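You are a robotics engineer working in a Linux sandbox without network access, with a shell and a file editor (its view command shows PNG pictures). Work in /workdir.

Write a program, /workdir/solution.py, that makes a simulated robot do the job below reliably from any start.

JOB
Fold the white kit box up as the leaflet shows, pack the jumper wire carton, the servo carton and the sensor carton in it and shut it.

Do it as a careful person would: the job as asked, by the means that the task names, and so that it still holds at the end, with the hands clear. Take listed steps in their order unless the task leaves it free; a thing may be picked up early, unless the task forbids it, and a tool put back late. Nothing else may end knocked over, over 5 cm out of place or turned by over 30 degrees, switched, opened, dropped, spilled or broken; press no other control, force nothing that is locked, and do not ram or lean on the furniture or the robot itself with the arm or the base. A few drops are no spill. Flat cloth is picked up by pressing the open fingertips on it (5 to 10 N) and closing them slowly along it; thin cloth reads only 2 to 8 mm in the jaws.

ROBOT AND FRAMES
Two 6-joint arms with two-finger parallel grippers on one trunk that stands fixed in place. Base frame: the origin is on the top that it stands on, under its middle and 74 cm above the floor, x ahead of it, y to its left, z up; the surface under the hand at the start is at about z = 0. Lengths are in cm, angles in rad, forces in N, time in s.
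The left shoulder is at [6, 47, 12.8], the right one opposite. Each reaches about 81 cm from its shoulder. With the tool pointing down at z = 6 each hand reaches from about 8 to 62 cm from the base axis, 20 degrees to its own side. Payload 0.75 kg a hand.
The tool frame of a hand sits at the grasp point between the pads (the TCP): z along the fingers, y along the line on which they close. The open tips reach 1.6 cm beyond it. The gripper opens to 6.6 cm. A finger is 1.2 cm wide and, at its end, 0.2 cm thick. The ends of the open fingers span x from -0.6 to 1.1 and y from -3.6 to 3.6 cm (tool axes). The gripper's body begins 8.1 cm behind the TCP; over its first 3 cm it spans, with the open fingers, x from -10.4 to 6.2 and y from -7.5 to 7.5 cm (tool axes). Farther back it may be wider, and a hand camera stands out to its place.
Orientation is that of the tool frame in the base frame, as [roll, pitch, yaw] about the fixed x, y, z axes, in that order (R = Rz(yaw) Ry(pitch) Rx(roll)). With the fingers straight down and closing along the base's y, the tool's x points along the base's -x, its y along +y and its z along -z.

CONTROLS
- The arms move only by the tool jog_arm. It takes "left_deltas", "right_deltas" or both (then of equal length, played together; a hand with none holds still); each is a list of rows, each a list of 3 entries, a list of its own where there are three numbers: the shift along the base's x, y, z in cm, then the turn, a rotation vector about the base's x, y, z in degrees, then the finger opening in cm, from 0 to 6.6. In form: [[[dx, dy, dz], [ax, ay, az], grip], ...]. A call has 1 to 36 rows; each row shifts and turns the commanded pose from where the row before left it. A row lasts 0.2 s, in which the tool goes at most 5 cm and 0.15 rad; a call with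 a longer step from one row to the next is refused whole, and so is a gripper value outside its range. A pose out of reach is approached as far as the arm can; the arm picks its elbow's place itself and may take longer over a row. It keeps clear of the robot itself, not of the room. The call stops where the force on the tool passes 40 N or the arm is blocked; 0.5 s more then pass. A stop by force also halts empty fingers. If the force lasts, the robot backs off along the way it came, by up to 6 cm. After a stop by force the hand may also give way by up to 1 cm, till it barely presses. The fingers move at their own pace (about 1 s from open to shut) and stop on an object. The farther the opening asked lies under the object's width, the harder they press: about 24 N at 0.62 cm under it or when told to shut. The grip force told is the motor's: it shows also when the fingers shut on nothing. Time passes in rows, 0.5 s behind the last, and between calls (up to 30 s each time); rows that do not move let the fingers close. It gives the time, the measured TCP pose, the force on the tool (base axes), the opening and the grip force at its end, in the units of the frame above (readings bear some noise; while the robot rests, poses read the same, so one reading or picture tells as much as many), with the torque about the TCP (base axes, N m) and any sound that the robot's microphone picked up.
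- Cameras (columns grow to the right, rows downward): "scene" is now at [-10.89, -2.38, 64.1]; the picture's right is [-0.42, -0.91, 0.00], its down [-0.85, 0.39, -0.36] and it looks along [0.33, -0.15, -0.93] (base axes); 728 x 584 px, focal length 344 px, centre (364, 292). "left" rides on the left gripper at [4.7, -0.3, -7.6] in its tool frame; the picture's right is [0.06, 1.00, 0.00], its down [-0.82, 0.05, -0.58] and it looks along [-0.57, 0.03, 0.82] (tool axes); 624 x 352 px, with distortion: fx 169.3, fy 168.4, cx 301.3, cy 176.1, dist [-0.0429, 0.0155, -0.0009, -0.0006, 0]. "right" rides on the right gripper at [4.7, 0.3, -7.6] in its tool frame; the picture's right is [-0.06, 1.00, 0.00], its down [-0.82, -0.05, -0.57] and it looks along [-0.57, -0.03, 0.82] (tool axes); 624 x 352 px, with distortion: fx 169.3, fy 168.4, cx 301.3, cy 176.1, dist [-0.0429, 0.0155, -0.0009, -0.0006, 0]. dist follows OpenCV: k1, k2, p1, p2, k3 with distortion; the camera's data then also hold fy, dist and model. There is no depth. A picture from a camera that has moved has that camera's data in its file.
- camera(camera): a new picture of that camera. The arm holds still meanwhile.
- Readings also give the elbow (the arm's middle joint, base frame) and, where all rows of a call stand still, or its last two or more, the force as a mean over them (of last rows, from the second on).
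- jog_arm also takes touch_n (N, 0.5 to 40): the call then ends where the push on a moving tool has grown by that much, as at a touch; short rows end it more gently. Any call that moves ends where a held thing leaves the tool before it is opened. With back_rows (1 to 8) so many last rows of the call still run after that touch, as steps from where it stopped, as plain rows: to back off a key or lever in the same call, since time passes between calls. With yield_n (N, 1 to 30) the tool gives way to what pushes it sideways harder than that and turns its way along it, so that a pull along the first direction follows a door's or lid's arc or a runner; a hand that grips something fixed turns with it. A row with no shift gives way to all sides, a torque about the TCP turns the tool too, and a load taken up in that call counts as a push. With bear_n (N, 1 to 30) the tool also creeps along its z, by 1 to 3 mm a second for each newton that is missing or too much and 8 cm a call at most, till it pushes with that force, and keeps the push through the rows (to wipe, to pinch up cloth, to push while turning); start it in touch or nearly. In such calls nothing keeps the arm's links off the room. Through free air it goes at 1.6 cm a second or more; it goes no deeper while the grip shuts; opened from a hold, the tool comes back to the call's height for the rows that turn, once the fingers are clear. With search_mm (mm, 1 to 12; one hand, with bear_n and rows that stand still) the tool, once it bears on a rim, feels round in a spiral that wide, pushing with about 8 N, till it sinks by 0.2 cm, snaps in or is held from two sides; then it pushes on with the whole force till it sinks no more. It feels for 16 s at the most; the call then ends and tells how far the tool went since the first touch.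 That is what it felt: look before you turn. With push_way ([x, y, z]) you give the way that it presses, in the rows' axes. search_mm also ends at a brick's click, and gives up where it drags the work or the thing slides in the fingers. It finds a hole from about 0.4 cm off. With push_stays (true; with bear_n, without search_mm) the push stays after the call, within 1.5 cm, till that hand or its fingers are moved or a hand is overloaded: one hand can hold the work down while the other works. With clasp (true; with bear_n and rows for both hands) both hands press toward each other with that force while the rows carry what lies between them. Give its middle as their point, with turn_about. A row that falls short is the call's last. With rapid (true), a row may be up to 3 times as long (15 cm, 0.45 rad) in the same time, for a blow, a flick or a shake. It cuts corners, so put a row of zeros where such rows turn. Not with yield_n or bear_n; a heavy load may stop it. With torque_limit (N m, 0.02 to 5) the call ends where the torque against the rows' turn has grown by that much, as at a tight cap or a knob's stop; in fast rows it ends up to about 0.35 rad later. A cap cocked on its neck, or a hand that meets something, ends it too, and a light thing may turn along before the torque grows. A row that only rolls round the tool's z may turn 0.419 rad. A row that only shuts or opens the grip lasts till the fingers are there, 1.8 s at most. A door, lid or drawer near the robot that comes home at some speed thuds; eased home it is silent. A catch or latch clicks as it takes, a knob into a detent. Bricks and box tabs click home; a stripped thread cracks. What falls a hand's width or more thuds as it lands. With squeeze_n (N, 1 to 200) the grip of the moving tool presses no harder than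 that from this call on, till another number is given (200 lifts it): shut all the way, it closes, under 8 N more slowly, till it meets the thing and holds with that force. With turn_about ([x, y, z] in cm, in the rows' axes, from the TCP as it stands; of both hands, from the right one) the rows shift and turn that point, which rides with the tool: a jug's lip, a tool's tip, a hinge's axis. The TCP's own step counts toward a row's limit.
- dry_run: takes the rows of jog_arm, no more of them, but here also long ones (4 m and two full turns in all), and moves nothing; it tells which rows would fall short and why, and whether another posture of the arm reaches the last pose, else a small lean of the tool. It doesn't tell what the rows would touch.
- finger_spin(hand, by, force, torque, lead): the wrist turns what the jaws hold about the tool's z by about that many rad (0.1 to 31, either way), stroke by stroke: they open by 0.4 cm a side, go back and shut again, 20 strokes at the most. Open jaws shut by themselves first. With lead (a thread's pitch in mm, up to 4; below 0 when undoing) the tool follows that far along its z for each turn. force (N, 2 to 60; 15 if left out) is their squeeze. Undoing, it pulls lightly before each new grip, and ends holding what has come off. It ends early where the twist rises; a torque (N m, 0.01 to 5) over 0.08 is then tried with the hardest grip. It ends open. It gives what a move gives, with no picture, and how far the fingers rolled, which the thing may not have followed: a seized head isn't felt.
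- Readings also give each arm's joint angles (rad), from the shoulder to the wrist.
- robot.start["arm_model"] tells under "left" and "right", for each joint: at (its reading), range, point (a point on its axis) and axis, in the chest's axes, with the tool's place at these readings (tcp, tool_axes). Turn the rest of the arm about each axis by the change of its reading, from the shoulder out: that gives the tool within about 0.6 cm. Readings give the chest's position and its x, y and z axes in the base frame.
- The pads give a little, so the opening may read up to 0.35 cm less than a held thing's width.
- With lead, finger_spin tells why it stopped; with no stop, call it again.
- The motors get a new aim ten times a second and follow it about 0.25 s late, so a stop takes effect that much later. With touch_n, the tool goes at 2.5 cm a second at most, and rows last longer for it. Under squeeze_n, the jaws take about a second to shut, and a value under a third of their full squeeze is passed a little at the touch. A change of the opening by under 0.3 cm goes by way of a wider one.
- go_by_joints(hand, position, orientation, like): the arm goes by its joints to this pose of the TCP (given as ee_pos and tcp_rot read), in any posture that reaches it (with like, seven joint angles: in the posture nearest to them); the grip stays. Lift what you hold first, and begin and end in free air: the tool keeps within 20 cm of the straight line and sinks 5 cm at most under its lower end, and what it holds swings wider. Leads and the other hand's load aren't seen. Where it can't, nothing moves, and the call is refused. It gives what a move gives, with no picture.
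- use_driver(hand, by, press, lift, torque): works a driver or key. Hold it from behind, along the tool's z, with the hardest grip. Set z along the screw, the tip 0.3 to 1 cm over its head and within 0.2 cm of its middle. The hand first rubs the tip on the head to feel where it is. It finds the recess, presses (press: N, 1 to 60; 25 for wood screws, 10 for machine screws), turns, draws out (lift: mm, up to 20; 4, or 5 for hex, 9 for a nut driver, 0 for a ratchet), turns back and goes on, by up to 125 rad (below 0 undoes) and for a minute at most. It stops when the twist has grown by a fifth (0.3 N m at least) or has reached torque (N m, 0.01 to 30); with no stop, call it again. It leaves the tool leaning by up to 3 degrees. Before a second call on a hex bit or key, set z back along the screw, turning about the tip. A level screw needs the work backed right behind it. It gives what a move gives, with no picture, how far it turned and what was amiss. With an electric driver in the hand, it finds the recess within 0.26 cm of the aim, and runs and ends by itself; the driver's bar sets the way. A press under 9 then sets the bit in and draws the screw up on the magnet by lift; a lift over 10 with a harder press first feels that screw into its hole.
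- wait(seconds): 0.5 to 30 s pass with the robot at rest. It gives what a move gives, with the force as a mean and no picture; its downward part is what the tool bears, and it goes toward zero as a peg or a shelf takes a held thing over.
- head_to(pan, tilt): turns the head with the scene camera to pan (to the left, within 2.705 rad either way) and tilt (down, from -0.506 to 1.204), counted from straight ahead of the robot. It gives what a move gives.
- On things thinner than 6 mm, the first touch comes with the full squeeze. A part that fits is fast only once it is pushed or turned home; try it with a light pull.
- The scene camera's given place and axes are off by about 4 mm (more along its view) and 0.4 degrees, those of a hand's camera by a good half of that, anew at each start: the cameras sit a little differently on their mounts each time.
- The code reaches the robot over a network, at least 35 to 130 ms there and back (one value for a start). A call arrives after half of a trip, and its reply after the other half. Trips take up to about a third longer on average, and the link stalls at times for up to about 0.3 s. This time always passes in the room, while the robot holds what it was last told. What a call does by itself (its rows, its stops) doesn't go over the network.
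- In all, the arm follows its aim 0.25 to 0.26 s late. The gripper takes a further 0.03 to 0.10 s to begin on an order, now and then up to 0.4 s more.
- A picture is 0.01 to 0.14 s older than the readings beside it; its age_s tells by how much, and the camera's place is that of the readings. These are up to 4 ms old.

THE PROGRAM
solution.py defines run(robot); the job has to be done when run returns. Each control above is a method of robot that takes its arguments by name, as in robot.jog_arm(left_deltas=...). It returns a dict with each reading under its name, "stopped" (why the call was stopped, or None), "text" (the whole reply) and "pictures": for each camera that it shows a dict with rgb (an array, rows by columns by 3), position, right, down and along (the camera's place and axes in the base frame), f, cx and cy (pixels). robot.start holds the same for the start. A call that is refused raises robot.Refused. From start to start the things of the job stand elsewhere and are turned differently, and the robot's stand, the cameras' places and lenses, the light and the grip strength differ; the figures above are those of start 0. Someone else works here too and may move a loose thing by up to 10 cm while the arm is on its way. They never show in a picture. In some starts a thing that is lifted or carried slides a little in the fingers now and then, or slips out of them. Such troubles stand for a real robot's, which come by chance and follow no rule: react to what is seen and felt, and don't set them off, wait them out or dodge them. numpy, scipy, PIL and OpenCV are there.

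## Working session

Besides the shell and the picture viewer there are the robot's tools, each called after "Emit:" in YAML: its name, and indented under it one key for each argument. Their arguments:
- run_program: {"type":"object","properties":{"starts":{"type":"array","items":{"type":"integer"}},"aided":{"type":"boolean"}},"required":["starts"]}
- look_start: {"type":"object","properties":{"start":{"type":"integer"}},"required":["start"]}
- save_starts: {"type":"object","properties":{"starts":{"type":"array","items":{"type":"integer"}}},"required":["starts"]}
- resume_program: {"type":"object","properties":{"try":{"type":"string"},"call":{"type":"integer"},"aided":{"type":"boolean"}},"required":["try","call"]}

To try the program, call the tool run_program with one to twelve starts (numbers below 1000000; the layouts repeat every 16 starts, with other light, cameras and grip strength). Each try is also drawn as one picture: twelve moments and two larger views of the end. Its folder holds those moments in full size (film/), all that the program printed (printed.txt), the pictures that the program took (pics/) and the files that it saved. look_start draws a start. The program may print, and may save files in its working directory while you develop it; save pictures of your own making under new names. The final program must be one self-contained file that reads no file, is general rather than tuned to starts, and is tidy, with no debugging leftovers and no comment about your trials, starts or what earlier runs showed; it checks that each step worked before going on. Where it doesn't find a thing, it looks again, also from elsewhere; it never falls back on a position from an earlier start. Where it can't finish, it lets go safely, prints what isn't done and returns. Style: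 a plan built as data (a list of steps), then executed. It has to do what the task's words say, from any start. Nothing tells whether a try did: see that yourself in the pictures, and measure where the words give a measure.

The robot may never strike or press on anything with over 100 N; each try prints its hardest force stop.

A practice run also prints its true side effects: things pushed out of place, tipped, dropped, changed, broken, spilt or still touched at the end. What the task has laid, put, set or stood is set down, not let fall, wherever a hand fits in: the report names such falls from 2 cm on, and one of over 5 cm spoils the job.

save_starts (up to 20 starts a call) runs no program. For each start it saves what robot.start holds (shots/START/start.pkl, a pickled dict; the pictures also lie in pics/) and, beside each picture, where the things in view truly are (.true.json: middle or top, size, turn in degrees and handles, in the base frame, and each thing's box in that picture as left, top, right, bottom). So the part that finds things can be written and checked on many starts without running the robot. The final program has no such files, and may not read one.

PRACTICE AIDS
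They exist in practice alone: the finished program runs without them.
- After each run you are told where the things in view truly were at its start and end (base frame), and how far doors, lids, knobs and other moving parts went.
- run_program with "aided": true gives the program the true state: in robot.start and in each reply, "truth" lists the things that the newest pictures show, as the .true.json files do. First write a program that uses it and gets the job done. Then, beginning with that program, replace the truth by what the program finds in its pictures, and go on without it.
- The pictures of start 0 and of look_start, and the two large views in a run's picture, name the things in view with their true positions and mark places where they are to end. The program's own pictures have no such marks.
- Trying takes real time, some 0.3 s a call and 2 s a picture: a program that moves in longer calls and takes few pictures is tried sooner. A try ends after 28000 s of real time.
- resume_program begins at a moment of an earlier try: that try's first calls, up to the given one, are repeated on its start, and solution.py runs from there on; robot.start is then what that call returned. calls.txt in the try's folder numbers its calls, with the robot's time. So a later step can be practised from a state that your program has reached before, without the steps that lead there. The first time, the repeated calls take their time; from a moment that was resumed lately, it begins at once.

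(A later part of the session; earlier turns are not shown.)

```bash
cd /workdir; cat src/60_steps.py src/70_pack.py
```

```text
# ---------------------------------------------------------------- folding the walls

class Step:
    """A step tells the ways to do each of its parts, the shapes that the box passes on the way, and those in which it
    may be left. It is judged by what the box then looks like."""

    def shapes(self, site):
        return []

    def outcomes(self, site):
        return []

    def upset(self, site):
        """The creases that a mishap may have bent."""
        return []


def with_holders(site, ways, holders):
    """Each way of a working hand, joined with those poses of the other hand that hold the card and leave it room."""
    joined, panels = [], panel_solids(site.box)
    holders = [(hand, [pose, lifted(pose, 6)], 2.7 + off_things(hand, pose, panels)) for hand, pose in holders]
    for way in ways:
        (worker, work), = way.poses.items()
        for k, (hand, held, free) in enumerate(holder for holder in holders if holder[0] != worker):
            room = min(between_hands({worker: pose, hand: held[0]}) for pose in work)
            joined.append(Way(**{**vars(way), "poses": {worker: work, hand: held}, "hand": worker, "held": held[0],
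                                 "worth": min(way.worth - 0.05 * k, room + 1, free)}))
    return joined


class Bend(Step):
    """A panel is lifted off the table and bent over so far that it springs back to where it should rest."""

    LIFT = [2, 5, 10, 17, 25, 33, 41, 49]

    def __init__(self, part, s, crease, width, top, seconds, rest):
        self.part, self.s, self.crease, self.width = part, s, crease, width
        self.top, self.seconds, self.rest = top, seconds, rest
        self.out = s * X if s else Y

    def __str__(self):
        return "the " + {1: "far ", -1: "near ", 0: ""}[self.s] + self.part

    def done(self, job):
        return (job.site.fold(self.part, self.s) > self.rest - 14
                or any(job.box.folds[ear] > 70 for ear in self.ears(job.site)))

    def ears(self, site):
        return [name for name in FOLDS if PANELS[name].parent == site.name(self.part, self.s)]

    def shapes(self, site):
        return [{site.name(self.part, self.s): angle} for angle in (12, 45, 90)]

    def outcomes(self, site):
        return [{site.name(self.part, self.s): angle} for angle in (0, 20, 40, 60)]

    def axes(self, way, lean):
        along = way.along * (lean - 7)
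        return slant(way.yaw, self.s * lean, along) if self.s else slant(way.yaw, 0, lean)

    def pose(self, site, way, degrees, beyond):
        """The pose that has the outer fingertip under the panel."""
        point = swing(way.hinge, self.out, degrees, self.width + beyond, 0.1)
        return site.pose(point, self.axes(way, way.lean), 3.0, self.out)

    def parts(self, job):
        site, ways = job.site, []
        for hand, offset, lean, flip in itertools.product((site.back, site.front), (0, 4), (26, 16), (0, 180)):
            end = site.end(hand)
            if self.s:
                v = (22.5 if self.part == "wing" else 0) + offset * end
                way = Way({}, hinge=vec(self.crease * self.s, v, HALF), yaw=90 * end + flip, along=0.6 * end, lean=lean)
                holders = [(other(hand), pressing(site, other(hand), (3.5 - self.crease) * self.s, v, tilt, -10 * self.s))
                           for tilt in (32, 44)]
            elif end > 0:
                way = Way({}, hinge=vec(offset, self.crease, HALF), yaw=180 + flip, along=0, lean=lean)
                holders = [(site.front, pressing(site, site.front, offset, 18.5, tilt)) for tilt in (32, 44)]
            else:
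                continue
            edges = [swing(way.hinge, self.out, angle, self.width + 0.6) for angle in (0, self.LIFT[-1])]
            work = [site.pose(edge, self.axes(way, 7), OPEN, self.out) for edge in edges]
            work += [self.pose(site, way, *at) for at in ((40, 1.5), (4, 1), (80, -0.9), (self.top, -0.9))]
            way.poses, way.worth = {hand: work}, AMPLE - offset / 40 - (26 - lean) / 30 - flip / 900
            ways += with_holders(site, [way], holders)
        return [ways]

    def do(self, job, way):
        def pose(degrees, beyond=-0.9):
            return self.pose(job.site, way, degrees, beyond)

        hand, name, along = way.hand, job.site.name(self.part, self.s), np.cross(Z, self.out)
        job.press(other(hand), way.held, self.out)
        way.hinge = way.hinge + along * ((job.fingertip(other(hand)) - way.hinge) @ along)
        edge = [swing(way.hinge, self.out, angle, self.width) for angle in [0] + self.LIFT]
        pushes = np.array([(0.07 * angle - 8) * swing(0, self.out, angle / 2, 1) for angle in self.LIFT])
        for _ in range(6):
            start = max(4, job.box.folds[name] - 12)
            if start < 10:
                job.scoop(hand, edge, pushes, self.out, self.axes(way, 7))
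                job.stroke(hand, pose(40, 1.5), pose(20, 1.2), step=1.5)
            else:
                job.travel(hand, pose(start, 2))
            job.stroke(hand, pose(start, 1), *map(pose, np.arange(start, 100, 8)), pose(100))
            job.look(hand, [{name: 0}, {name: 92}])
            job.show("scooped")  # DEV
            if job.box.folds[name] > 35:
                break
            job.lift(hand)
        else:
            raise Trouble("its edge can't be caught")
        job.stroke(hand, *map(pose, np.linspace(106, self.top, 8)))
        for _ in range(7):
            tip = job.fingertip(hand, self.out) - way.hinge
            self.reached = math.degrees(math.atan2(tip[2], tip @ self.out))  # DEV
            job.show(f"over {self.reached:.1f}", hand, finger=self.out)  # DEV
            if math.degrees(math.atan2(tip[2], tip @ self.out)) > self.top - 3 or job.strain() > 33:
                break
            job.bear(hand, 3.5 * job.site.R @ swing(0, self.out, self.top + 90, 1))
        job.call("wait", seconds=self.seconds)
        job.assume({name: self.rest}, 8 if self.part == "side" else 4)
        job.assume({ear: -30 for ear in self.ears(job.site)}, 14)
        back = 0.45 * self.top
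        job.stroke(hand, *map(pose, np.linspace(self.top - 10, back, 6)), pose(back, 1.5), step=2)
        job.park(hand)
        job.lift(other(hand), 6)


class Ear(Step):
    """An ear is pinched and turned about its crease."""

    TOP, SECONDS = 150, 20

    def __init__(self, s, end):
        self.s, self.end, self.part = s, end, "back ear" if end > 0 else "front ear"

    def __str__(self):
        return "the " + ("far " if self.s > 0 else "near ") + self.part

    def done(self, job):
        return job.site.fold(self.part, self.s) > 70

    def upset(self, site):
        return [site.name("side", self.s), site.name(self.part, self.s)]

    def pose(self, site, way, degrees, grip, side=89):
        ear = named(self.part, self.s)
        shape = Box(0, 0, 0, {named("side", self.s): side, ear: degrees})
        axes = shape.frames[ear][0] @ frame(-self.s * X, -self.s * self.end * way.flip * Z)
        return site.pose(shape.on(ear, (12.1 * self.s, 12.4 * self.end, 0)), axes, grip)

    def parts(self, job):
        site, ways = job.site, []
        for hand, flip in itertools.product(HANDS, (1, -1)):
            way = Way({}, AMPLE - 0.1 * (flip < 0) - 0.2 * (site.end(hand) != self.end), flip=flip)
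            angles = np.linspace(site.fold(self.part, self.s), self.TOP, 7)
            way.poses = {hand: [self.pose(site, way, angle, 2.6) for angle in angles]}
            ways.append(way)
        spots = {site.front: [(-3 * self.s, -11.2, 32), (-3 * self.s, -17, 32), (-5 * self.s, -17, 44)],
                 site.back: [(-3 * self.s, 11.2, 20), (-3 * self.s, 18, 20), (-5 * self.s, 24, 32)]}
        return [with_holders(site, ways, [(hand, pressing(site, hand, *spot)) for hand in HANDS for spot in spots[hand]])]

    def do(self, job, way):
        def pose(degrees, grip=0):
            return self.pose(job.site, way, degrees, grip)

        hand, name, side = way.hand, job.site.name(self.part, self.s), job.site.name("side", self.s)
        job.press(other(hand), way.held)
        job.belief.loosen({name: 10, side: 2})
        job.hover(hand, pose(job.box.folds[name], 4.6), 4)
        start = job.box.folds[name]
        job.pinch(hand, self.pose(job.site, way, start, 4.6, job.box.folds[side]))
        job.assume({name: 10}, 20)
        job.stroke(hand, *map(pose, np.linspace(start + 10, self.TOP, 18)), step=1.2)
        job.call("wait", seconds=self.SECONDS)
        job.show("top", hand)  # DEV
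        if not job.has_card(hand):
            raise Trouble("it has slipped out")
        job.assume({name: 90, side: 90}, 2)
        job.stroke(hand, *map(pose, np.linspace(self.TOP - 10, 90, 6)), *[pose(90, 2.6)] * 3, lifted(pose(90, 2.6), 4), step=1.2)
        job.park(hand)
        job.lift(other(hand), 6)


def front(wall, top, inner):
    return {"front": wall, "top": top, "inner": inner}


def on_inner_wall(u, folds, along, under=0.2):
    """The point on the inner wall's outer face, so far from its crease."""
    return Box(0, 0, 0, front(*folds)).on("inner", (u, -14.45 - along, -under))


def front_ways(site, stops):
    """The ways to work at the front, through stops of place, lean and opening, with the floor held down."""
    ways = [Way({site.front: [site.pose(vec(0, v, z), slant(yaw, 0, lean), grip, -Y) for v, z, lean, grip in stops]},
                AMPLE - yaw / 900, yaw=yaw) for yaw in (0, 180)]
    return with_holders(site, ways, [(site.back, pressing(site, site.back, 0, 5, lean)) for lean in (22, 33)])


class RaiseFront(Step):
    """The front wall is raised by the inner wall's edge, so that the crease under the top strip gives way first."""

    LIFT = [(0, 0, 0), (0, 1, 1), (0, 2.5, 2.5), (0, 5, 5), (1, 9, 9), (4, 13, 13), (9, 20, 14), (15, 32, 14), (22, 48, 14),
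            (28, 62, 14)]
    PUSHES = [8, 8, 8, 7, 5, 4, 4, 4, 4]
    OVER = [(0, 5, 2), (8, 14, 4), (20, 22, 8), (41, 34, 12), (60, 48, 14), (76, 62, 14), (86, 72, 14)]

    def __str__(self):
        return "the front wall"

    def done(self, job):
        return job.box.folds["front"] > 25

    def shapes(self, site):
        return [front(28, 62, 14), front(4, 13, 13)]

    def outcomes(self, site):
        return [front(0, 0, 0), front(39, 31, 0)]

    def parts(self, job):
        return [front_ways(job.site, [(-20, 0.1, -7, OPEN), (-11, 9, -7, OPEN), (-17, 9.5, -24, 3),
                                      (-20.6, 0.7, -24, 3), (-6, 11, -24, 3)])]

    def do(self, job, way):
        def pose(point):
            return job.site.pose(point, slant(way.yaw, 0, -24), 3, -Y)

        hand = way.hand
        job.press(other(hand), way.held, -Y)
        u = job.fingertip(other(hand))[0]
        over = [on_inner_wall(u, folds, 3.8) for folds in self.OVER]
        for _ in range(6):
            job.scoop(hand, [on_inner_wall(u, folds, 4.95, 0) for folds in self.LIFT], np.outer(self.PUSHES, Y), -Y,
                      slant(way.yaw, 0, -7))
            job.stroke(hand, *[pose(vec(u, v, z)) for v, z in ((-17, 9.5), (-20.5, 5.5), (-20.6, 0.7))], step=2)
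            job.show("ajar")  # DEV
            job.stroke(hand, *map(pose, over))
            job.look(hand, [front(0, 0, 0), front(89, 66, 10)])
            job.show("scooped")  # DEV
            if job.box.folds["front"] > 45:
                break
            job.lift(hand)
        else:
            raise Trouble("its edge can't be caught")
        job.call("wait", seconds=2)
        job.assume(front(39, 31, 0))
        job.stroke(hand, *map(pose, over[:1:-1]), step=1.5)
        job.lift(hand, 4)
        job.park(hand)
        job.lift(other(hand), 6)


class RollFront(Step):
    """One finger backs the front wall while the other turns the inner wall in over the ears. Both walls are then
    pinched low down and rocked till the tabs click into the floor."""

    # The three creases, then how far from its crease the inner wall is pushed, and the tool's lean.
    ROLL = [(70, 55, 12, 4, 25), (86, 80, 15, 3.8, 25), (86, 95, 25, 3.5, 25), (86, 95, 48, 3.2, 17), (86, 92, 62, 3.2, 6)]
    ROCK = [-4, 7, -6, 10, -8, 12, -10, 12, -12, 12]

    def __str__(self):
        return "the inner wall"

    def done(self, job):
        return job.box.folds["inner"] > 80

    def outcomes(self, site):
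        return [front(39, 31, 0), front(52, 56, 32)]

    def parts(self, job):
        return [front_ways(job.site, [(-18.5, 3.5, -25, 4.4), (-9, 5, -25, 4.8), (-11, 2, 5, 4.2), (-9, 1.4, -12, 1), (-9, 1.4, 12, 1)])]

    def do(self, job, way):
        def roll(wall, top, inner, along, lean):
            tip = on_inner_wall(u, (wall, top, inner), along)
            gap = np.clip((tip[1] + 9.3) / math.cos(lean * DEG), 1.2, 5) if wall > 80 else 4.4
            return job.site.pose(tip, slant(way.yaw, 0, -lean), gap, Y)

        def low(grip, lean, z=1.4):
            return job.site.pose(vec(u, -9.0 + max(grip, 1.4) / 2, z), slant(way.yaw, 0, lean), grip)

        hand, clicks = way.hand, job.clicks
        job.press(other(hand), way.held)
        u, (wall, top, inner) = job.fingertip(other(hand))[0], (job.box.folds[name] for name in front(0, 0, 0))
        job.travel(hand, roll(wall - 16, top - 10, inner, 4, 25))
        job.look(hand)
        job.assume(front(52, 56, 32), 10)
        for stop in [(wall, top, inner, 4, 25)] + self.ROLL:
            job.stroke(hand, roll(*stop), step=0.6)
            job.show(str(np.round(stop)), hand, finger=Y)  # DEV
        job.stroke(hand, *[low(4.2, 0, 2.8)] * 3, *[low(4.2, 5)] * 2)
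        job.stroke(hand, *[low(grip, 5) for grip in (3.4, 2.6, 1.8, 1.0, 0, 0)])
        job.show("shut", hand)  # DEV
        for lean in self.ROCK:
            if job.clicks > clicks:
                job.assume(front(90, 85, 95), 2)
                break
            job.stroke(hand, *[low(0, lean)] * 2)
            job.show(f"rock {lean}", hand)  # DEV
        job.stroke(hand, *[low(3, 0)] * 4, low(3, 0, 7.5))
        job.park(hand)
        job.lift(other(hand), 6)


# ---------------------------------------------------------------- packing and shutting

class Pack(Step):
    """A carton is laid on the box's floor, lengthwise from front to back."""

    def __init__(self, name, u, v):
        self.name, self.place = name, vec(u, v, 2 * HALF)

    def __str__(self):
        return "the " + self.name

    def done(self, job):
        return self.name in job.packed

    def pose(self, site, end, lean):
        return grasp(Lying(site.at(self.place), site.box.yaw + 90), end, lean, CARTONS[self.name].size[1] + 1)

    def parts(self, job):
        job.seek(self.name)
        poses = {(hand, end, lean): [lifted(self.pose(job.site, end, lean), height) for height in (0, CARRY)]
                 for hand in HANDS for end in (0, 180) for lean in LEANS}
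        ways = [Way({hand: poses[hand, end, lean]}, room, hand=hand, flip=flip, end=end, lean=lean)
                for hand, flip, lean, room in job.grasps(self.name) for end in (0, 180)]
        if not ways:
            raise Trouble("no hand can take it")
        return [ways]

    def do(self, job, way):
        job.pick(way.hand, self.name, way.flip, way.lean)
        job.hover(way.hand, self.pose(job.site, way.end, way.lean)._replace(grip=0), CARRY)
        job.set_down(way.hand, self.pose(job.site, way.end, way.lean))
        job.find_cartons(job.view(way.hand), [self.name])


def lid(back, top):
    return {"back": back, "lid": top}


class Lid(Step):
    """One hand holds the box down by its front while the other lifts the lid by its flap and pushes it over. The first
    then cups lid and flap, tucks them in and presses the lid down, while the other backs the box."""

    PUSH = [(32, 2.2), (28.3, 2), (23.5, 7), (17.5, 11), (13, 13), (9, 14), (5.8, 13.6), (7.3, 8.8), (5, 8.5), (2.5, 9), (1, 9.7)]
    ROUND = [(3, 12), (12, 9), (11.5, 3.8), (9.1, 3.8)]
    TUCK = [(65, 80), (67, 100), (69, 116), (74, 116)]  # the lid's angle and the flap's
    DOWN = [(76, -42), (78, -25), (80, -8), (85, 5), (90, 8)]  # the lid's angle and the tool's lean

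    def __str__(self):
        return "the lid"

    def done(self, job):
        return job.box.folds["back"] + job.box.folds["lid"] > 172

    def shapes(self, site):
        return [lid(*angles) for angles in ((15, 0), (35, 0), (55, 0), (70, 10), (90, 15), (90, 40), (90, 65))]

    def outcomes(self, site):
        return [lid(0, 0), lid(16, 0), lid(37, 40), lid(80, 75)]

    def hold(self, site):
        axes = slant(90, 0, -42)
        return site.pose(vec(0, -7.5, 5.4 + sole(axes)), axes, 5)

    def pinch(self, site, way, back, grip):
        flap = site.fold("flap")
        shape = Box(0, 0, 0, {"back": back, "flap": flap})
        return site.pose(shape.on("flap", (0, 32.5, 0)), slant(way.yaw, 0, 90 - flap - back), grip)

    def poke(self, site, v, z):
        return site.pose(vec(0, v, z), slant(-90, 0, 45))

    def cup(self, site, way, top, flap, clear=0.0):
        shape = Box(0, 0, 0, {"back": 89, "lid": top, "flap": flap})
        upper, lower = shape.on("lid", (0, 27.4, -0.35 - clear)), shape.on("flap", (0, 32.7, -0.2 - clear))
        across = upper - lower
        return site.pose((upper + lower) / 2, slant(way.yaw, 0, -math.degrees(math.atan2(across[2], across[1]))), norm(across))

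    def press(self, site, way, top, lean):
        return site.pose(Box(0, 0, 0, lid(89, top)).on("lid", (0, 27.4, -0.35)), slant(way.yaw, 0, lean), 3.4, Y)

    def parts(self, job):
        site, lifts, tucks = job.site, *([Way({}, AMPLE - 0.4 * k, yaw=yaw) for k, yaw in enumerate((180, 0))] for _ in range(2))
        pokes = [self.poke(site, *at) for at in (self.PUSH[0], self.PUSH[3], self.PUSH[-1], self.ROUND[-1])]
        for lift, tuck in zip(lifts, tucks):
            lift.poses = {site.back: [self.pinch(site, lift, back, 3) for back in (0, 18, 36, 54)] + pokes}
            tuck.poses = {site.front: [self.hold(site), self.cup(site, tuck, 60, 62), self.cup(site, tuck, *self.TUCK[-1]),
                                       self.press(site, tuck, *self.DOWN[-1])]}
        return [lifts, tucks]

    def do(self, job, lift, tuck):
        job.press(job.site.front, self.hold(job.site))
        job.show("held", job.site.front)  # DEV
        if job.box.folds["back"] < 9:
            self.set_ajar(job, lift)
        self.shut(job, tuck)

    def set_ajar(self, job, way):
        def pose(back, grip=0):
            return self.pinch(job.site, way, back, grip)

        hand = job.site.back
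        job.pinch(hand, pose(0, 3))
        job.stroke(hand, *map(pose, np.linspace(4, 54, 12)), step=1.5)
        job.call("wait", seconds=5)
        job.show("back", *HANDS)  # DEV
        job.assume(lid(16, 0))
        free = pose(20, 3)
        job.stroke(hand, *map(pose, (45, 36, 27, 20)), *[free] * 3, free._replace(p=free.p - 4 * free.R[:, 2]), step=1.5)

    def shut(self, job, way):
        pusher, tucker = job.site.back, job.site.front
        job.hover(pusher, self.poke(job.site, *self.PUSH[0]), 3)
        job.stroke(pusher, *[self.poke(job.site, *at) for at in self.PUSH], step=0.8)
        job.show("pushed", *HANDS)  # DEV
        job.assume(lid(90, 58), 2)
        held = job.pose(tucker)
        job.stroke(tucker, *[held._replace(p=held.p + job.site.R @ (0, v, z)) for v, z in ((-1, 1.2), (-7, 3), (-8, 12))], step=2)
        job.belief.loosen({"x": 0.3, "y": 0.6, "yaw": 1, "flap": 3})
        job.stroke(tucker, *sweep(tucker, job.pose(tucker), lifted(self.cup(job.site, way, 60, 62, 0.5), 3)), step=3)
        job.look(tucker)
        job.stroke(tucker, self.cup(job.site, way, 60, 62, 0.5), self.cup(job.site, way, 64, 64))
        job.show("cupped", tucker)  # DEV
        job.assume(lid(37, 40), 8)
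        job.stroke(pusher, *[self.poke(job.site, *at) for at in self.ROUND], step=1.5)
        for angles in self.TUCK:
            job.stroke(tucker, self.cup(job.site, way, *angles), step=0.5)
            job.show(str(angles), *HANDS)  # DEV
        for angles in self.DOWN:
            job.stroke(tucker, self.press(job.site, way, *angles), step=0.6)
            job.show(str(angles), tucker)  # DEV
        job.bear(tucker, -5 * Z)
        job.call("wait", seconds=10)
        job.assume({**lid(88, 92), "flap": 88}, 3)
        job.lift(tucker, 8)
        job.stroke(pusher, self.poke(job.site, 13, 5))
```

```bash
cd /workdir; cat src/90_main.py src/x_dev.py; cat dev.py fake.py t6.py sub.py
```

```text
# ---------------------------------------------------------------- the plan

# The groups are done in this order, the steps within a group in any.
PLAN = [
    [Bend("side", s, crease=9.15, width=5.11, top=152, seconds=30, rest=94) for s in (1, -1)],
    [Ear(s, end) for end in (1, -1) for s in (1, -1)],
    [RaiseFront()],
    [RollFront()],
    [Pack("jumper wire carton", -3.3, 1.2)],
    [Pack("servo carton", 3.2, 4.2)],
    [Pack("sensor carton", 3.2, -3.0)],
    [Bend("wing", s, crease=8.7, width=4.05, top=160, seconds=25, rest=100) for s in (1, -1)],
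    [Bend("flap", 0, crease=30.04, width=4.22, top=122, seconds=0.5, rest=63)],
    [Lid()],
]
TRIES = 7  # for each step


def undone(job):
    """The steps that are left, in their groups."""
    return [left for group in PLAN if (left := [step for step in group if not step.done(job)])]


def attempt(job, steps):
    """Tries one of the steps, and looks at what has come of it. Gives the step."""
    step = steps[0]
    try:
        step, ways = job.make_room(steps)
        job.say(f"== {step}", *[f"{k}={v:.1f}" if isinstance(v, float) else f"{k}={v}" for way in ways for k, v in vars(way).items() if k not in ("poses", "held", "along")])  # DEV
        step.do(job, *ways)
    except Trouble as trouble:
        print(f"Trouble with {step}: {trouble}.")
        job.show("trouble", *HANDS)  # DEV
        job.clear_hands()
        job.belief.loosen(dict.fromkeys(step.upset(job.site), 15))
    job.locate(step.outcomes(job.site))
    return step


def run(robot):
    job, tries = Job(robot), Counter()
    try:
        job.begin()
        while undone(job) and max(tries.values(), default=0) < TRIES:
            tries[attempt(job, undone(job)[0])] += 1
    except Trouble as trouble:
        print(f"Giving up: {trouble}.")
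        job.clear_hands()
    left = ", ".join(str(step) for group in undone(job) for step in group)
    print(f"Not done: {left}." if left else "The box is folded, packed and shut.")

# ================= DEV ONLY
import pickle, copy, os, traceback, time as _time
np.set_printoptions(precision=2, suppress=True, linewidth=200)
_out = open("out.txt", "w")
_print = print
def print(*a): _print(*a, file=_out, flush=True)
TN={'front wall':'front','wall top':'top','inner wall':'inner','back wall':'back','lid flap':'flap','right lid wing':'right wing','left lid wing':'left wing'}
SHORT={'front':'F','top':'T','inner':'I','back':'B','lid':'L','flap':'P','right side':'Sr','left side':'Sl','right front ear':'fr','left front ear':'fl','right back ear':'br','left back ear':'bl','right wing':'Wr','left wing':'Wl'}
MAXT = 3
_Room = Room.__init__
def _room(s, table, heights): s.given = (table, heights.astype(np.float16)); _Room(s, table, heights)
Room.__init__ = _room
class Job(Job):
    def __init__(s, robot):
        s.robot = robot; s.log = []; s.hist = []; s.true = {}; s.things = {}; s.tilt = 0; s.calls = 0; s.shown = {}; s.fresh = set()
        t = robot.start["time_s"]; s.resumed = t > 1; globals()["A"] = s
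        if s.resumed:
            import glob
            H = min((h for f in glob.glob("/workdir/states/*.pkl") for h in pickle.load(open(f, "rb"))),
                    key=lambda h: abs(h[0] - t) * 0.01 + np.abs(h[2] - np.r_[robot.start["left_ee_pos"], robot.start["right_ee_pos"]]).sum() + h[3] * -1e-13)
            s.hist = [H]; print("resumed", H[0], t); s.restore(H[1]); s.reply = robot.start
        else:
            super().__init__(robot)
        s.note(robot.start)
    def begin(s):
        if not s.resumed: super().begin(); s.mark(); s.show("begun")
    def dump(s):
        d = {k: v for k, v in s.__dict__.items() if k not in ("robot", "log", "hist", "reply", "arms", "belief", "room", "resumed")}
        d["arms"] = {h: {**a.__dict__, "aim": tuple(a.aim)} for h, a in s.arms.items()}; d["belief"] = s.belief.__dict__
        def plain(v):
            if isinstance(v, tuple) and hasattr(v, "_fields"): return ("NT", type(v).__name__, [plain(x) for x in v])
            if isinstance(v, dict): return {k: plain(x) for k, x in v.items()}
            if isinstance(v, list): return [plain(x) for x in v]
            return v
        return {**copy.deepcopy(plain(d)), "room": s.room.given}
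    def restore(s, d):
        def rich(v):
            if isinstance(v, tuple) and len(v) == 3 and isinstance(v[0], str) and v[0] == "NT": return globals()[v[1]](*[rich(x) for x in v[2]])
            if isinstance(v, dict): return {k: rich(x) for k, x in v.items()}
            if isinstance(v, list): return [rich(x) for x in v]
            return v
        d = rich(copy.deepcopy(d)); s.arms = {}; table, heights = d.pop("room"); s.room = Room(table, heights.astype(float))
        for h, a in d.pop("arms").items():
            s.arms[h] = Arm.__new__(Arm); s.arms[h].__dict__.update(a); s.arms[h].aim = Pose(*a["aim"])
        s.belief = Belief.__new__(Belief); s.belief.__dict__.update(d.pop("belief")); s.__dict__.update(d)
    def mark(s): s.hist.append((s.reply["time_s"], s.dump(), np.r_[s.reply["left_ee_pos"], s.reply["right_ee_pos"]], _time.time()))
    def locate(s, *a): super().locate(*a); s.mark()
    def note(s, r):
        for t in r.get("truth", []):
            k = t["name"].replace("white kit box ", ""); k = TN.get(k, k)
            if k == "white kit box": s.true.update(x=t["centre"][0], y=t["centre"][1], yaw=t["yaw"]); s.tilt = t["tilt"]
            elif k in FOLDS: s.true[k] = t["now"]
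            else: s.things[k] = t
    def call(s, control, **a):
        s.calls += 1; r = super().call(control, **a); s.note(r)
        extra = [l for l in r.get("text", "").split("\n") if l and not l.startswith(("time_s", "left_", "right_", "chest", "head", "left joints", "right joints", "stops so far", "truth"))]
        if extra and control != "camera": print("   !", r.get("time_s"), [e[:110] for e in extra])
        if control == "camera":
            cam = a["camera"]; pic = dict(r["pictures"][cam]); pic["rgb"] = cv2.imencode(".jpg", pic["rgb"], [cv2.IMWRITE_JPEG_QUALITY, 97, cv2.IMWRITE_JPEG_SAMPLING_FACTOR, cv2.IMWRITE_JPEG_SAMPLING_FACTOR_444])[1]
            s.log.append(dict(cam=cam, n=s.calls, pic=pic, r={k: v for k, v in s.reply.items() if k not in ("pictures", "truth", "text")}, true=dict(s.true), things=dict(s.things), x=s.belief.x.copy(), P=s.belief.P.astype(np.float32), mounts=s.belief.mounts))
        return r
    def say(s, *a): print(*a)
    def errs(s):
        B = s.belief; e = {k: (B.x[B.KEYS.index(k)] - v + 180) % 360 - 180 for k, v in s.true.items()}
        if not e: return "(%.1f,%.1f,%.0f)" % tuple(B.x[:3])
        return "err(%.2f,%.2f,%.1f) " % tuple(e.get(k, 0) for k in ("x", "y", "yaw")) + " ".join(f"{SHORT[k]}{v:+.0f}" for k, v in e.items() if k in FOLDS and abs(v) > 3)
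    def sighted(s, S, votes):
        L = s.log[-1]; L.update(x1=s.belief.x.copy(), uv=S.uv.astype(np.float32), good=S.good)
        print(f"   look#{s.calls} {L['cam'][0]} {sum(S.found.values())}/{sum(S.shown.values())} bad={(votes[S.view.cover(s.box)] < 0).sum() / (1 + np.abs(votes[S.view.cover(s.box)]).sum()):.2f} d={(L['x1'] - L['x'])[:3].round(1)}", s.errs())
    troubles = 0
    def show(s, tag, *hs, finger=None):
        if tag == "trouble":
            s.troubles += 1
            if s.troubles > MAXT: s.show("last trouble", *hs); raise RuntimeError("enough")
        txt = ""; b = s.site; T = s.true; old = s.shown
        for h in hs:
            txt += f" |{h[0]} {s.fingertip(h, finger).round(2)} F={(s.arms[h].force @ b.R).round().astype(int)} g={s.arms[h].gap:.2f}"
        print(f"#{s.calls} {s.reply['time_s']:.0f}s {tag} ({T.get('x')},{T.get('y')},{T.get('yaw')},t{s.tilt})", " ".join(f"{SHORT[k]}={v:.0f}" for k, v in T.items() if k in FOLDS and abs(v - old.get(k, 0)) > 1.5), txt)
        s.shown = {k: (v if abs(v - old.get(k, 0)) > 1.5 else old.get(k, 0)) for k, v in T.items()}
    def rooms(s, tag, h, poses):
        o = other(h); print("   room", tag, "hands %.1f room %.1f spare %.2f low %.1f" % (min(between_hands({h: p, o: s.pose(o)}) for p in poses), s.room.for_hand(h, poses)[0], min(spare(joints(h, p.p, p.R)) for p in poses), min(gripper(p).points[:, 2].min() for p in poses)), "tip", tip_of(poses[-1]))
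_run = run
def run(robot):
    try: _run(robot)
    except Exception: print("\n".join(l for l in traceback.format_exc().split("\n") if "~~" not in l and "^^" not in l)[-900:])
    A.show("END"); print(A.true)
    pickle.dump(A.log, open("log.pkl", "wb")); pickle.dump(A.hist, open("state.pkl", "wb"))
import pickle,sys,glob,json,time
exec("".join(l for f in sorted(glob.glob('/workdir/src/[0-9][0-9]_*.py')) for l in open(f) if not l.endswith("# REAL\n")))
np.set_printoptions(precision=2,suppress=True,linewidth=200)
SHORT={'front':'F','top':'T','inner':'I','back':'B','lid':'L','flap':'P','right side':'Sr','left side':'Sl','right front ear':'fr','left front ear':'fl','right back ear':'br','left back ear':'bl','right wing':'Wr','left wing':'Wl'}
def sheet(ims,cols,name='pics/a.png',scale=1):
    h=max(i.shape[0] for i in ims); w=max(i.shape[1] for i in ims); rows=-(-len(ims)//cols)
    S=np.zeros((h*rows,w*cols,3),np.uint8)
    for k,i in enumerate(ims): S[k//cols*h:k//cols*h+i.shape[0],k%cols*w:k%cols*w+i.shape[1]]=i
    cv2.imwrite('/workdir/'+name,cv2.resize(S,None,fx=scale,fy=scale,interpolation=cv2.INTER_AREA if scale<1 else cv2.INTER_CUBIC)[...,::-1])
def load(run,f='log.pkl'): return pickle.load(open(glob.glob(f'/workdir/runs/{run}')[0]+'/'+f,'rb'))
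def start(s): return pickle.load(open(f'/workdir/shots/{s}/start.pkl','rb'))
def replay(L,after=False):
    """belief, view and arm of a logged picture"""
    B=Belief.__new__(Belief); B.x=(L.get('x1',L['x']) if after else L['x']).copy(); B.P=L['P'].astype(float); B.mounts=L['mounts']
    arm=Arm(L['cam'],L['r']) if L['cam']!='scene' else None
    return B,B.view(L['cam'],{**L['pic'],'rgb':cv2.imdecode(L['pic']['rgb'],1)},arm),arm
def wire(view,box,col=(0,255,0),im=None):
    im=view.rgb.copy() if im is None else im
    for n in NAMES:
        c=box.corners(n); P=np.vstack([np.linspace(a,b,20) for a,b in zip(c,np.roll(c,-1,0))]); ok=view.local(P)[:,2]>1; uv=np.clip(view.pixels(P),-3000,3000).astype(int)
        for k in range(len(P)-1):
            if ok[k] and ok[k+1]: cv2.line(im,tuple(map(int,uv[k])),tuple(map(int,uv[k+1])),col,1)
    return im
def pic(L,after=True):
    B,v,_=replay(L,after); im=wire(v,B.box); cv2.putText(im,f"#{L['n']}",(5,20),0,0.6,(255,255,0),2); return im
def pics(run,ns,cols=2,scale=1):
    log=load(run); sheet([pic(min(log,key=lambda L:abs(L['n']-n))) for n in ns],cols,scale=scale)
def errs(B,T,lim=3):
    e={k:(B.x[B.KEYS.index(k)]-v+180)%360-180 for k,v in T.items()}
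    return "(%.2f,%.2f,%.1f) "%tuple(e.get(k,0) for k in("x","y","yaw"))+" ".join(f"{SHORT[k]}{v:+.0f}" for k,v in e.items() if k in FOLDS and abs(v)>lim)
def room_of(run):
    t,h=load(run,'state.pkl')[0][1]['room']; return Room(t,h.astype(float))
"""offline kinematic run of the whole plan: python3 fake.py [-v] layouts"""
import sys, glob, pickle, time, traceback
src = "".join(l for f in sorted(glob.glob('/workdir/src/[0-9][0-9]_*.py')) for l in open(f) if not l.endswith("# REAL\n"))
exec(compile(src, 'solution', 'exec'))
np.set_printoptions(precision=1, suppress=True, linewidth=200)
ROOMS = pickle.load(open('/workdir/rooms.pkl', 'rb')); V = '-v' in sys.argv
_print = print; OUT = []
def print(*a): OUT.append(" ".join(map(str, a)))
def find_carton(view, name, base=0): return A.cartons.get(name)
class Job(Job):
    things = {}; rows = 0; moved = 0; asides = 0
    def __init__(s, robot): super().__init__(robot); globals()['A'] = s
    def begin(s):
        c, yaw, L, table, H = s.robot.layout; s.room = Room(table, H); s.belief.x[:3] = c[0], c[1], yaw; s.cartons = {n: Lying(*l) for n, l in L.items()}
        for h in HANDS: s.move({h: [parked(h)]}); s.arms[h].known = True
        for h in HANDS: s.calibrate(h)
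    def call(s, control, **a): return s.reply
    def look(s, cam, shapes=(), **k):
        if shapes: s.assume(shapes[-1])
    def view(s, cam): pass
    def bear(s, *a): pass
    def has_card(s, h): return True
    def find_cartons(s, view, names):
        for n in names: s.packed[n] = 1
    def locate(s, shapes=()):
        for h in HANDS: s.park(h)
    def carry_box(s, *a): s.moved += 1; super().carry_box(*a)
    def put_aside(s, *a): s.asides += 1; super().put_aside(*a)
    def show(s, *a, **k):
        if a[0] == "shut": s.clicks += 1
    def say(s, *a):
        if V: print(*a)
    def rooms(s, tag, h, poses):
        o = other(h); print("   room", tag, h, "hands %.1f room %.1f spare %.2f low %.1f things %.1f" % (min(between_hands({h: p, o: s.pose(o)}) for p in poses), s.room.for_hand(h, poses)[0], min(spare(joints(h, p.p, p.R)) for p in poses), min(gripper(p).points[:, 2].min() for p in poses), min(off_things(h, p, panel_solids(s.box)) for p in poses)), "tip", s.site.own(tip_of(poses[-1])), [f.name + str(f.lineno) for f in traceback.extract_stack()[-5:-1]])
    def pick(s, hand, name, *a): s.width = CARTONS[name].size[1]; super().pick(hand, name, *a); 
    def set_down(s, *a): super().set_down(*a); s.width = 0
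    width = 0
    def move(s, paths, step=3.0, push=None, lead=1.0, free=True, **o):
        for h, p in paths.items():
            path = trace(s.pose(h), list(p), step); s.rows += len(path) + 3
            if min(spare(joints(h, q.p, q.R)) for q in path) < -0.03: raise Trouble("reach " + str([f.name + str(f.lineno) for f in traceback.extract_stack()[-5:-1]]))
            a = s.arms[h]; a.q = joints(h, path[-1].p, path[-1].R); a.aim = path[-1]; a.gap = max(s.width, path[-1].grip)
            a.push = np.zeros(3) if not push else np.reshape(push[h], (-1, 3))[-1]
Belief.touch = lambda *a: None
TRIES = 2
class Bot:
    class Refused(Exception): pass
def sim(k):
    OUT.clear(); r = Bot(); r.start = pickle.load(open(f'/workdir/shots/{k}/start.pkl', 'rb')); r.layout = ROOMS[k]; t0 = time.time()
    try: run(r)
    except Exception: print(traceback.format_exc()[-700:])
    return f"-- {k}: {A.moved} moves {A.asides} asides {A.rows / 5:.0f}s cpu {time.time() - t0:.0f}s " + "\n".join(o[:230] for o in OUT)
if __name__ == "__main__":
    import multiprocessing as mp
    for o in mp.Pool(2).imap(sim, [int(a) for a in sys.argv[1:] if a != '-v'] or range(16)): _print(o, flush=True)
from dev import *
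class J(Hands):
    def __init__(s,L,room): s.belief,s.v,arm=replay(L); s.arms={L['cam']:arm} if arm else {}; s.room=room
    def say(s,*a): print(*a)
    def sighted(s,S,votes): c=votes[S.view.cover(s.box)]; s.txt=f"{sum(S.found.values())}/{sum(S.shown.values())} bad={(c<0).sum()/(1+np.abs(c).sum()):.2f}"
def test(run,n,shapes=(),loosen={},slide=0.25):
    L=min(load(run),key=lambda L:abs(L['n']-n)); j=J(L,room_of(run)); j.belief.loosen(loosen); e0=errs(j.belief,L['true']); t=time.time(); j.look(L['cam'],shapes,j.v,slide)
    print(run,L['n'],L['cam'],e0,'->',errs(j.belief,L['true']),j.txt,'%.1fs'%(time.time()-t)); return wire(j.v,j.box)
if __name__=="__main__":
    S=[{'right side':a} for a in (0,20,40,52,64,76)]
    test('068_start13',44,slide=.4); test('068_start13',54,slide=.4); test('068_start13',64,slide=.4); test('068_start13',61,S,slide=.4); test('068_start13',71,S,slide=.4); test('068_start13',81,S,slide=.4)
    test('068_start13',92,loosen={'right front ear':10,'right back ear':10},slide=.5); test('068_start13',215,loosen={'right back ear':10}); test('068_start13',136,slide=.4)
    test('068_start7',54,S,slide=.4);test('068_start7',97,loosen={'left front ear':10,'left back ear':10},slide=.5); test('068_start7',119,loosen={'left back ear':10}); test('068_start7',131,loosen={'left back ear':15,'left side':15},slide=.5)
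import glob
def sub(f,a,b,n=1):
    f=glob.glob(f'/workdir/src/{f}*')[0]; s=open(f).read(); assert s.count(a)==n,(f,a,s.count(a)); open(f,'w').write(s.replace(a,b))
```

```bash
cd /workdir; RUN=069 W=165 T=75 ./last 0 'find|touch|leads|located'; RUN=069 W=165 T=200 ./last 11 'find|touch|leads|look|located' | cut -c1-150 | tail -70
```

```text
== /workdir/runs/069_start0
   look#129 l 92/174 bad=0.00 d=[ 0.  -0.  -0.1] err(0.15,-0.12,0.1) 
   look#133 r 143/280 bad=0.00 d=[ 0.  -0.1  0.3] err(0.08,0.06,0.4) 
#137 247s pressed 2 (17.1,-7.0,10.0,t0)   |r [14.04 -3.7  -0.  ] F=[21  6  1] g=6.58 |l [-5.69 -3.78  0.67] F=[-4  1 14] g=0.00
   look#142 r 133/300 bad=0.00 d=[-0.3 -0.2 -1. ] err(0.14,0.05,-0.6) 
#142 256s scooped (16.9,-7.1,9.0,t0)  
   look#145 r 147/282 bad=0.00 d=[-0.  -0.   0.2] err(0.12,0.00,-0.4) 
#150 265s pressed 2 (16.4,-7.1,9.0,t0)   |r [13.69 -3.65 -0.  ] F=[16  0 -1] g=6.58 |l [-5.69 -3.68  0.68] F=[-6  1 14] g=0.00
   look#155 r 122/301 bad=0.01 d=[-0.4 -0.2 -0.2] err(0.44,0.00,0.4) 
#155 274s scooped (16.2,-7.3,8.0,t0)  
   look#158 r 150/282 bad=0.00 d=[-0.3 -0.  -0.2] err(0.15,-0.00,0.1) 
#163 283s pressed 2 (16.0,-7.3,9.0,t0)   |r [13.98 -3.64  0.01] F=[23  5  3] g=6.60 |l [-4.98 -3.61  0.66] F=[-8  1 13] g=0.00
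   look#168 r 137/303 bad=0.00 d=[-0.3 -0.1 -0.6] err(0.19,-0.02,-0.5) 
#168 292s scooped (15.9,-7.4,8.0,t0)  
   look#171 r 162/282 bad=0.00 d=[-0.  -0.   0.2] err(0.16,-0.04,-0.2) 
#176 301s pressed 2 (15.7,-7.4,8.0,t0)   |r [13.99 -3.74  0.01] F=[25  9  4] g=6.63 |l [-4.68 -3.56  0.64] F=[-6  0 12] g=0.00
   look#181 r 141/302 bad=0.00 d=[-0.3 -0.1 -0.7] err(0.18,-0.09,0.1) 
#181 310s scooped (15.6,-7.5,7.0,t0)  
   look#184 r 170/280 bad=0.00 d=[-0.  -0.1  0.2] err(0.16,-0.15,0.3) 
#189 318s pressed 2 (15.5,-7.5,8.0,t0)   |r [14.13 -3.66  0.02] F=[23  4  2] g=6.60 |l [-4.28 -3.43  0.66] F=[-6  0 14] g=0.00
   look#194 r 133/302 bad=0.00 d=[-0.2 -0.1 -1.1] err(0.23,-0.16,0.2) 
#194 328s scooped (15.3,-7.6,6.0,t0)  
   look#197 r 164/282 bad=0.01 d=[-0. -0.  0.] err(0.20,-0.19,0.2) 
#202 336s pressed 2 (15.0,-7.6,6.0,t0)   |r [13.87 -3.73  0.02] F=[16 -2  0] g=6.61 |l [-4.   -3.41  0.69] F=[-7  0 14] g=0.00
   look#207 r 143/300 bad=0.00 d=[-0.4 -0.1 -0.7] err(0.17,-0.19,-0.5) 
#207 345s scooped (14.9,-7.7,6.0,t0)  
Trouble with the far side: its edge can't be caught.
#208 347s trouble (14.9,-7.7,6.0,t0)   |l [-3.43 -3.4   0.67] F=[-6 -1 14] g=0.00 |r [ 7.73 -4.08  6.61] F=[-1  0 -8] g=3.01
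   look#213 s 360/404 bad=0.00 d=[-0.1  0.3  0.1] err(0.08,-0.09,-0.4) 
plan the far side room 2.4 move [4. 0. 0.] legs [3]
   aside servo carton right 180 0 Lying(p=array([ 25., -48.,   0.]), yaw=np.float64(98.56939315795898))
   near Lying(p=array([ -0.44, -18.13,   0.  ]), yaw=98.94045925140381) [-0.5, -18.1, 1.0] -81.0
#216 372s gripped (14.9,-7.4,6.0,t0)   |r [-16.28  -9.09   0.35] F=[ 0  4 11] g=3.81
#219 380s down (14.9,-7.4,6.0,t0)   |r [  6.02 -41.28   0.34] F=[2 1 8] g=3.81
   look#222 s 359/404 bad=0.00 d=[ 0.   0.1 -0. ] err(0.10,-0.09,-0.4) 
plan the far side room 1.8 move [0. 0. 0.] legs []
   aside sensor carton right 180 0 Lying(p=array([ 43., -54.,   0.]), yaw=np.float64(121.83223915100098))
   near Lying(p=array([  7.36, -31.12,   0.  ]), yaw=120.77896690368652) [7.2, -31.2, 1.0] -59.0
   ! 396.6 ["right hand out of reach, approached as far as the arm can: row 3 (row 3: the arm would meet the robot's body; "]
#225 397s gripped (14.9,-7.4,6.0,t0)   |r [ -9.84 -22.88   3.37] F=[ 1 -1  8] g=6.59
Trouble with the far side: the fingers have missed the sensor carton.
#225 397s trouble (14.9,-7.4,6.0,t0)   |l [12.05 51.85 23.01] F=[0 0 0] g=0.00 |r [ -9.84 -22.88   3.37] F=[ 1 -1  8] g=6.59
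   look#230 s 359/404 bad=0.00 d=[ 0. -0.  0.] err(0.10,-0.09,-0.4) 
plan the far side room 1.8 move [0. 0. 0.] legs []
   aside sensor carton right 180 0 Lying(p=array([ 43., -54.,   0.]), yaw=np.float64(121.31589889526367))
   near Lying(p=array([  7.31, -31.18,   0.  ]), yaw=121.03153038024902) [7.2, -31.2, 1.0] -59.0
   ! 416.3 ["right hand out of reach, approached as far as the arm can: row 4 (row 4: the arm would meet the robot's body; "]
#233 416s gripped (14.9,-7.4,6.0,t0)   |r [ -9.91 -22.85   3.45] F=[ 0  0 10] g=6.59
Trouble with the far side: the fingers have missed the sensor carton.
#233 416s last trouble (14.9,-7.4,6.0,t0)   |l [12.06 51.85 23.  ] F=[0 0 1] g=0.00 |r [ -9.91 -22.85   3.45] F=[ 0  0 10] g=6.59
last):
  File "solution.py", line 2083, in attempt
    step, ways = job.make_room(steps)
  File "solution.py", line 1497, in make_room
    self.put_aside(in_the_way[0], taken)
  File "solution.py", line 1554, in put_aside
    self.pick(hand, name, flip, lean)
  File "solution.py", line 1570, in pick
    raise Trouble(f"the fingers have missed the {name}")
<run_path>.Trouble: the fingers have missed the sensor carton

During handling of the above exception, another exception occurred:

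Traceback (most recent call last):
  File "solution.py", line 2190, in run
    try: _run(robot)
  File "solution.py", line 2100, in run
    tries[attempt(job, undone(job)[0])] += 1
  File "solution.py", line 2088, in attempt
    job.show("trouble", *HANDS)  # DEV
  File "solution.py", line 2180, in show
    if s.troubles > MAXT: s.show("last trouble", *hs); raise RuntimeError("enough")
RuntimeError: enough

#233 416s END (14.9,-7.4,6.0,t0)  
{'x': 14.9, 'y': -7.4, 'yaw': 6.0, 'right front ear': 0.1, 'front': 0.1, 'top': -0.0, 'inner': -0.0, 'right side': 0.0, 'left front ear': 0.0, 'left side': -0.4, 'ri
#161 322s scooped (26.6,-10.9,165.0,t0) Sl=96 
#166 327s pressed 0 (26.6,-10.9,165.0,t0)   |r [-13.49   4.14   0.01] F=[ -6 -10   2] g=6.59 |l [4.57 4.67 0.57] F=[0 1 9] g=0.00
#171 336s scooped (26.6,-10.9,165.0,t0)  
#176 342s pressed 0 (26.6,-10.9,165.0,t0)   |r [-13.31   4.1   -0.01] F=[-5 -8  1] g=6.60 |l [4.59 4.58 0.57] F=[0 2 9] g=0.00
#181 351s scooped (26.6,-10.9,165.0,t0)  
#186 357s pressed 0 (26.6,-10.9,165.0,t0)   |r [-14.05   4.22  -0.01] F=[-10  -6   8] g=6.59 |l [4.15 4.77 0.57] F=[-1  1  9] g=0.00
#191 366s scooped (26.6,-10.9,165.0,t0)  
#196 371s pressed 0 (26.6,-10.9,165.0,t0)   |r [-13.84   4.17   0.01] F=[-7 12  8] g=6.61 |l [4.02 4.73 0.57] F=[0 0 9] g=0.00
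#201 380s scooped (26.6,-10.9,165.0,t0)  
#206 386s pressed 0 (26.6,-10.9,165.0,t0)   |r [-14.01   4.19   0.  ] F=[-9 -1  8] g=6.60 |l [3.89 4.63 0.57] F=[-1  0 10] g=0.00
#211 395s scooped (26.6,-10.9,165.0,t0)  
Trouble with the near side: its edge can't be caught.
#212 396s trouble (26.6,-10.9,165.0,t0)   |l [3.74 4.68 0.57] F=[ 1  0 10] g=0.00 |r [-7.12  4.24  7.04] F=[ 0 -1 -8] g=3.01
plan the near side room 1.8 move [ 0.  0. 14.] legs [3]
#220 424s pinched (26.6,-10.8,165.0,t0) Sl=91  |r [ 9.1  -0.04  2.81] F=[-2  6  2] g=0.15
#221 426s carried (26.7,-10.7,179.0,t0)   |r [ 8.93 -2.22  3.01] F=[-5 14 -2] g=0.15
plan the near side room 1.8 move [0. 0. 0.] legs []
== the near side worth=1.8 hinge=[-9.15  0.    0.15] yaw=90 lean=26 hand=right
#235 454s pressed 2 (26.9,-10.9,179.0,t0) Sl=87  |r [-14.05   0.01  -0.02] F=[-20   8   6] g=6.63 |l [ 5.69 -0.13  0.61] F=[ 7  1 16] g=0.00
#240 463s scooped (27.1,-10.9,179.0,t0)  
#247 471s pressed 2 (27.3,-10.8,179.0,t0)   |r [-13.98  -0.13  -0.02] F=[-19  13   4] g=6.61 |l [ 5.72 -0.18  0.6 ] F=[ 7  1 14] g=0.00
#252 480s scooped (27.4,-10.9,179.0,t0)  
#260 489s pressed 2 (27.8,-10.8,179.0,t0)   |r [-13.8   -0.14  -0.02] F=[-20   9   1] g=6.60 |l [ 5.73 -0.28  0.62] F=[ 8 -1 14] g=0.00
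#265 498s scooped (27.9,-10.8,180.0,t0)  
#273 507s pressed 2 (28.3,-10.8,180.0,t0)   |r [-13.8   -0.11   0.  ] F=[-22  12   2] g=6.58 |l [ 5.33 -0.25  0.6 ] F=[ 8 -2 15] g=0.00
#278 516s scooped (28.4,-10.8,-180.0,t0)  
#286 525s pressed 2 (28.7,-10.8,-180.0,t0)   |r [-13.79  -0.06  -0.01] F=[-21   6   5] g=6.59 |l [ 5.04 -0.22  0.6 ] F=[ 8 -2 15] g=0.00
#291 534s scooped (28.8,-10.9,-180.0,t0)  
#299 542s pressed 2 (29.1,-10.8,-179.0,t0)   |r [-13.86   0.03  -0.03] F=[-21   3  10] g=6.61 |l [ 4.58 -0.23  0.6 ] F=[ 8 -1 14] g=0.00
#304 552s scooped (29.1,-10.9,-179.0,t0)  
Trouble with the near side: its edge can't be caught.
#305 553s trouble (29.1,-10.9,-179.0,t0)   |l [ 4.12 -0.15  0.59] F=[ 8 -2 16] g=0.00 |r [-7.38  0.15  7.56] F=[-1  1 -8] g=2.99
plan the near side room 1.8 move [0. 0. 0.] legs []
== the near side worth=1.8 hinge=[-9.15  0.    0.15] yaw=90 lean=26 hand=right
#321 590s pressed 2 (29.6,-10.8,-179.0,t0)   |r [-13.71   0.08  -0.01] F=[-16   4   6] g=6.61 |l [ 6.   -0.17  0.59] F=[ 3  0 15] g=0.00
#326 599s scooped (29.8,-10.8,-179.0,t0)  
#333 606s pressed 2 (30.0,-10.7,-179.0,t0)   |r [-13.88   0.04  -0.  ] F=[-18   9   2] g=6.57 |l [ 5.78 -0.18  0.59] F=[ 5 -1 16] g=0.00
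#338 616s scooped (30.1,-10.7,-178.0,t0)  
#345 624s pressed 2 (30.3,-10.7,-178.0,t0)   |r [-13.95   0.01  -0.02] F=[-18  11   2] g=6.60 |l [ 5.68 -0.14  0.59] F=[ 7 -1 16] g=0.00
#350 633s scooped (30.3,-10.7,-178.0,t0)  
#357 641s pressed 2 (30.5,-10.6,-178.0,t0)   |r [-13.96   0.03  -0.03] F=[-21  11   2] g=6.59 |l [ 5.57 -0.11  0.62] F=[ 8 -1 15] g=0.00
#362 650s scooped (30.5,-10.6,-178.0,t0)  
#369 658s pressed 2 (30.7,-10.6,-178.0,t0)   |r [-13.97  -0.04  -0.03] F=[-20  12   1] g=6.63 |l [ 5.46 -0.11  0.61] F=[ 8 -2 15] g=0.00
#374 667s scooped (30.7,-10.6,-178.0,t0)  
#381 675s pressed 2 (30.9,-10.5,-178.0,t0)   |r [-14.03  -0.01  -0.03] F=[-20   9   3] g=6.62 |l [ 5.3  -0.1   0.59] F=[ 8 -1 15] g=0.00
#386 684s scooped (30.9,-10.6,-178.0,t0)  
Trouble with the near side: its edge can't be caught.
#387 685s last trouble (30.9,-10.6,-178.0,t0)   |l [ 5.09 -0.03  0.6 ] F=[ 6 -2 16] g=0.00 |r [-7.3   0.08  7.87] F=[-1 -1 -8] g=2.98
Traceback (most recent call last):
  File "solution.py", line 2085, in attempt
    step.do(job, *ways)
  File "solution.py", line 1724, in do
    raise Trouble("its edge can't be caught")
<run_path>.Trouble: its edge can't be caught

During handling of the above exception, another exception occurred:

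Traceback (most recent call last):
  File "solution.py", line 2190, in run
    try: _run(robot)
  File "solution.py", line 2100, in run
    tries[attempt(job, undone(job)[0])] += 1
  File "solution.py", line 2088, in attempt
    job.show("trouble", *HANDS)  # DEV
  File "solution.py", line 2180, in show
    if s.troubles > MAXT: s.show("last trouble", *hs); raise RuntimeError("enough")
RuntimeError: enough

#387 685s END (30.9,-10.6,-178.0,t0)  
{'x': 30.9, 'y': -10.6, 'yaw': -178.0, 'left side': 86.6, 'left front ear': -43.8, 'left back ear': -43.9, 'front': 0.0, 'top': -0.1, 'back': 0.0, 'in
```

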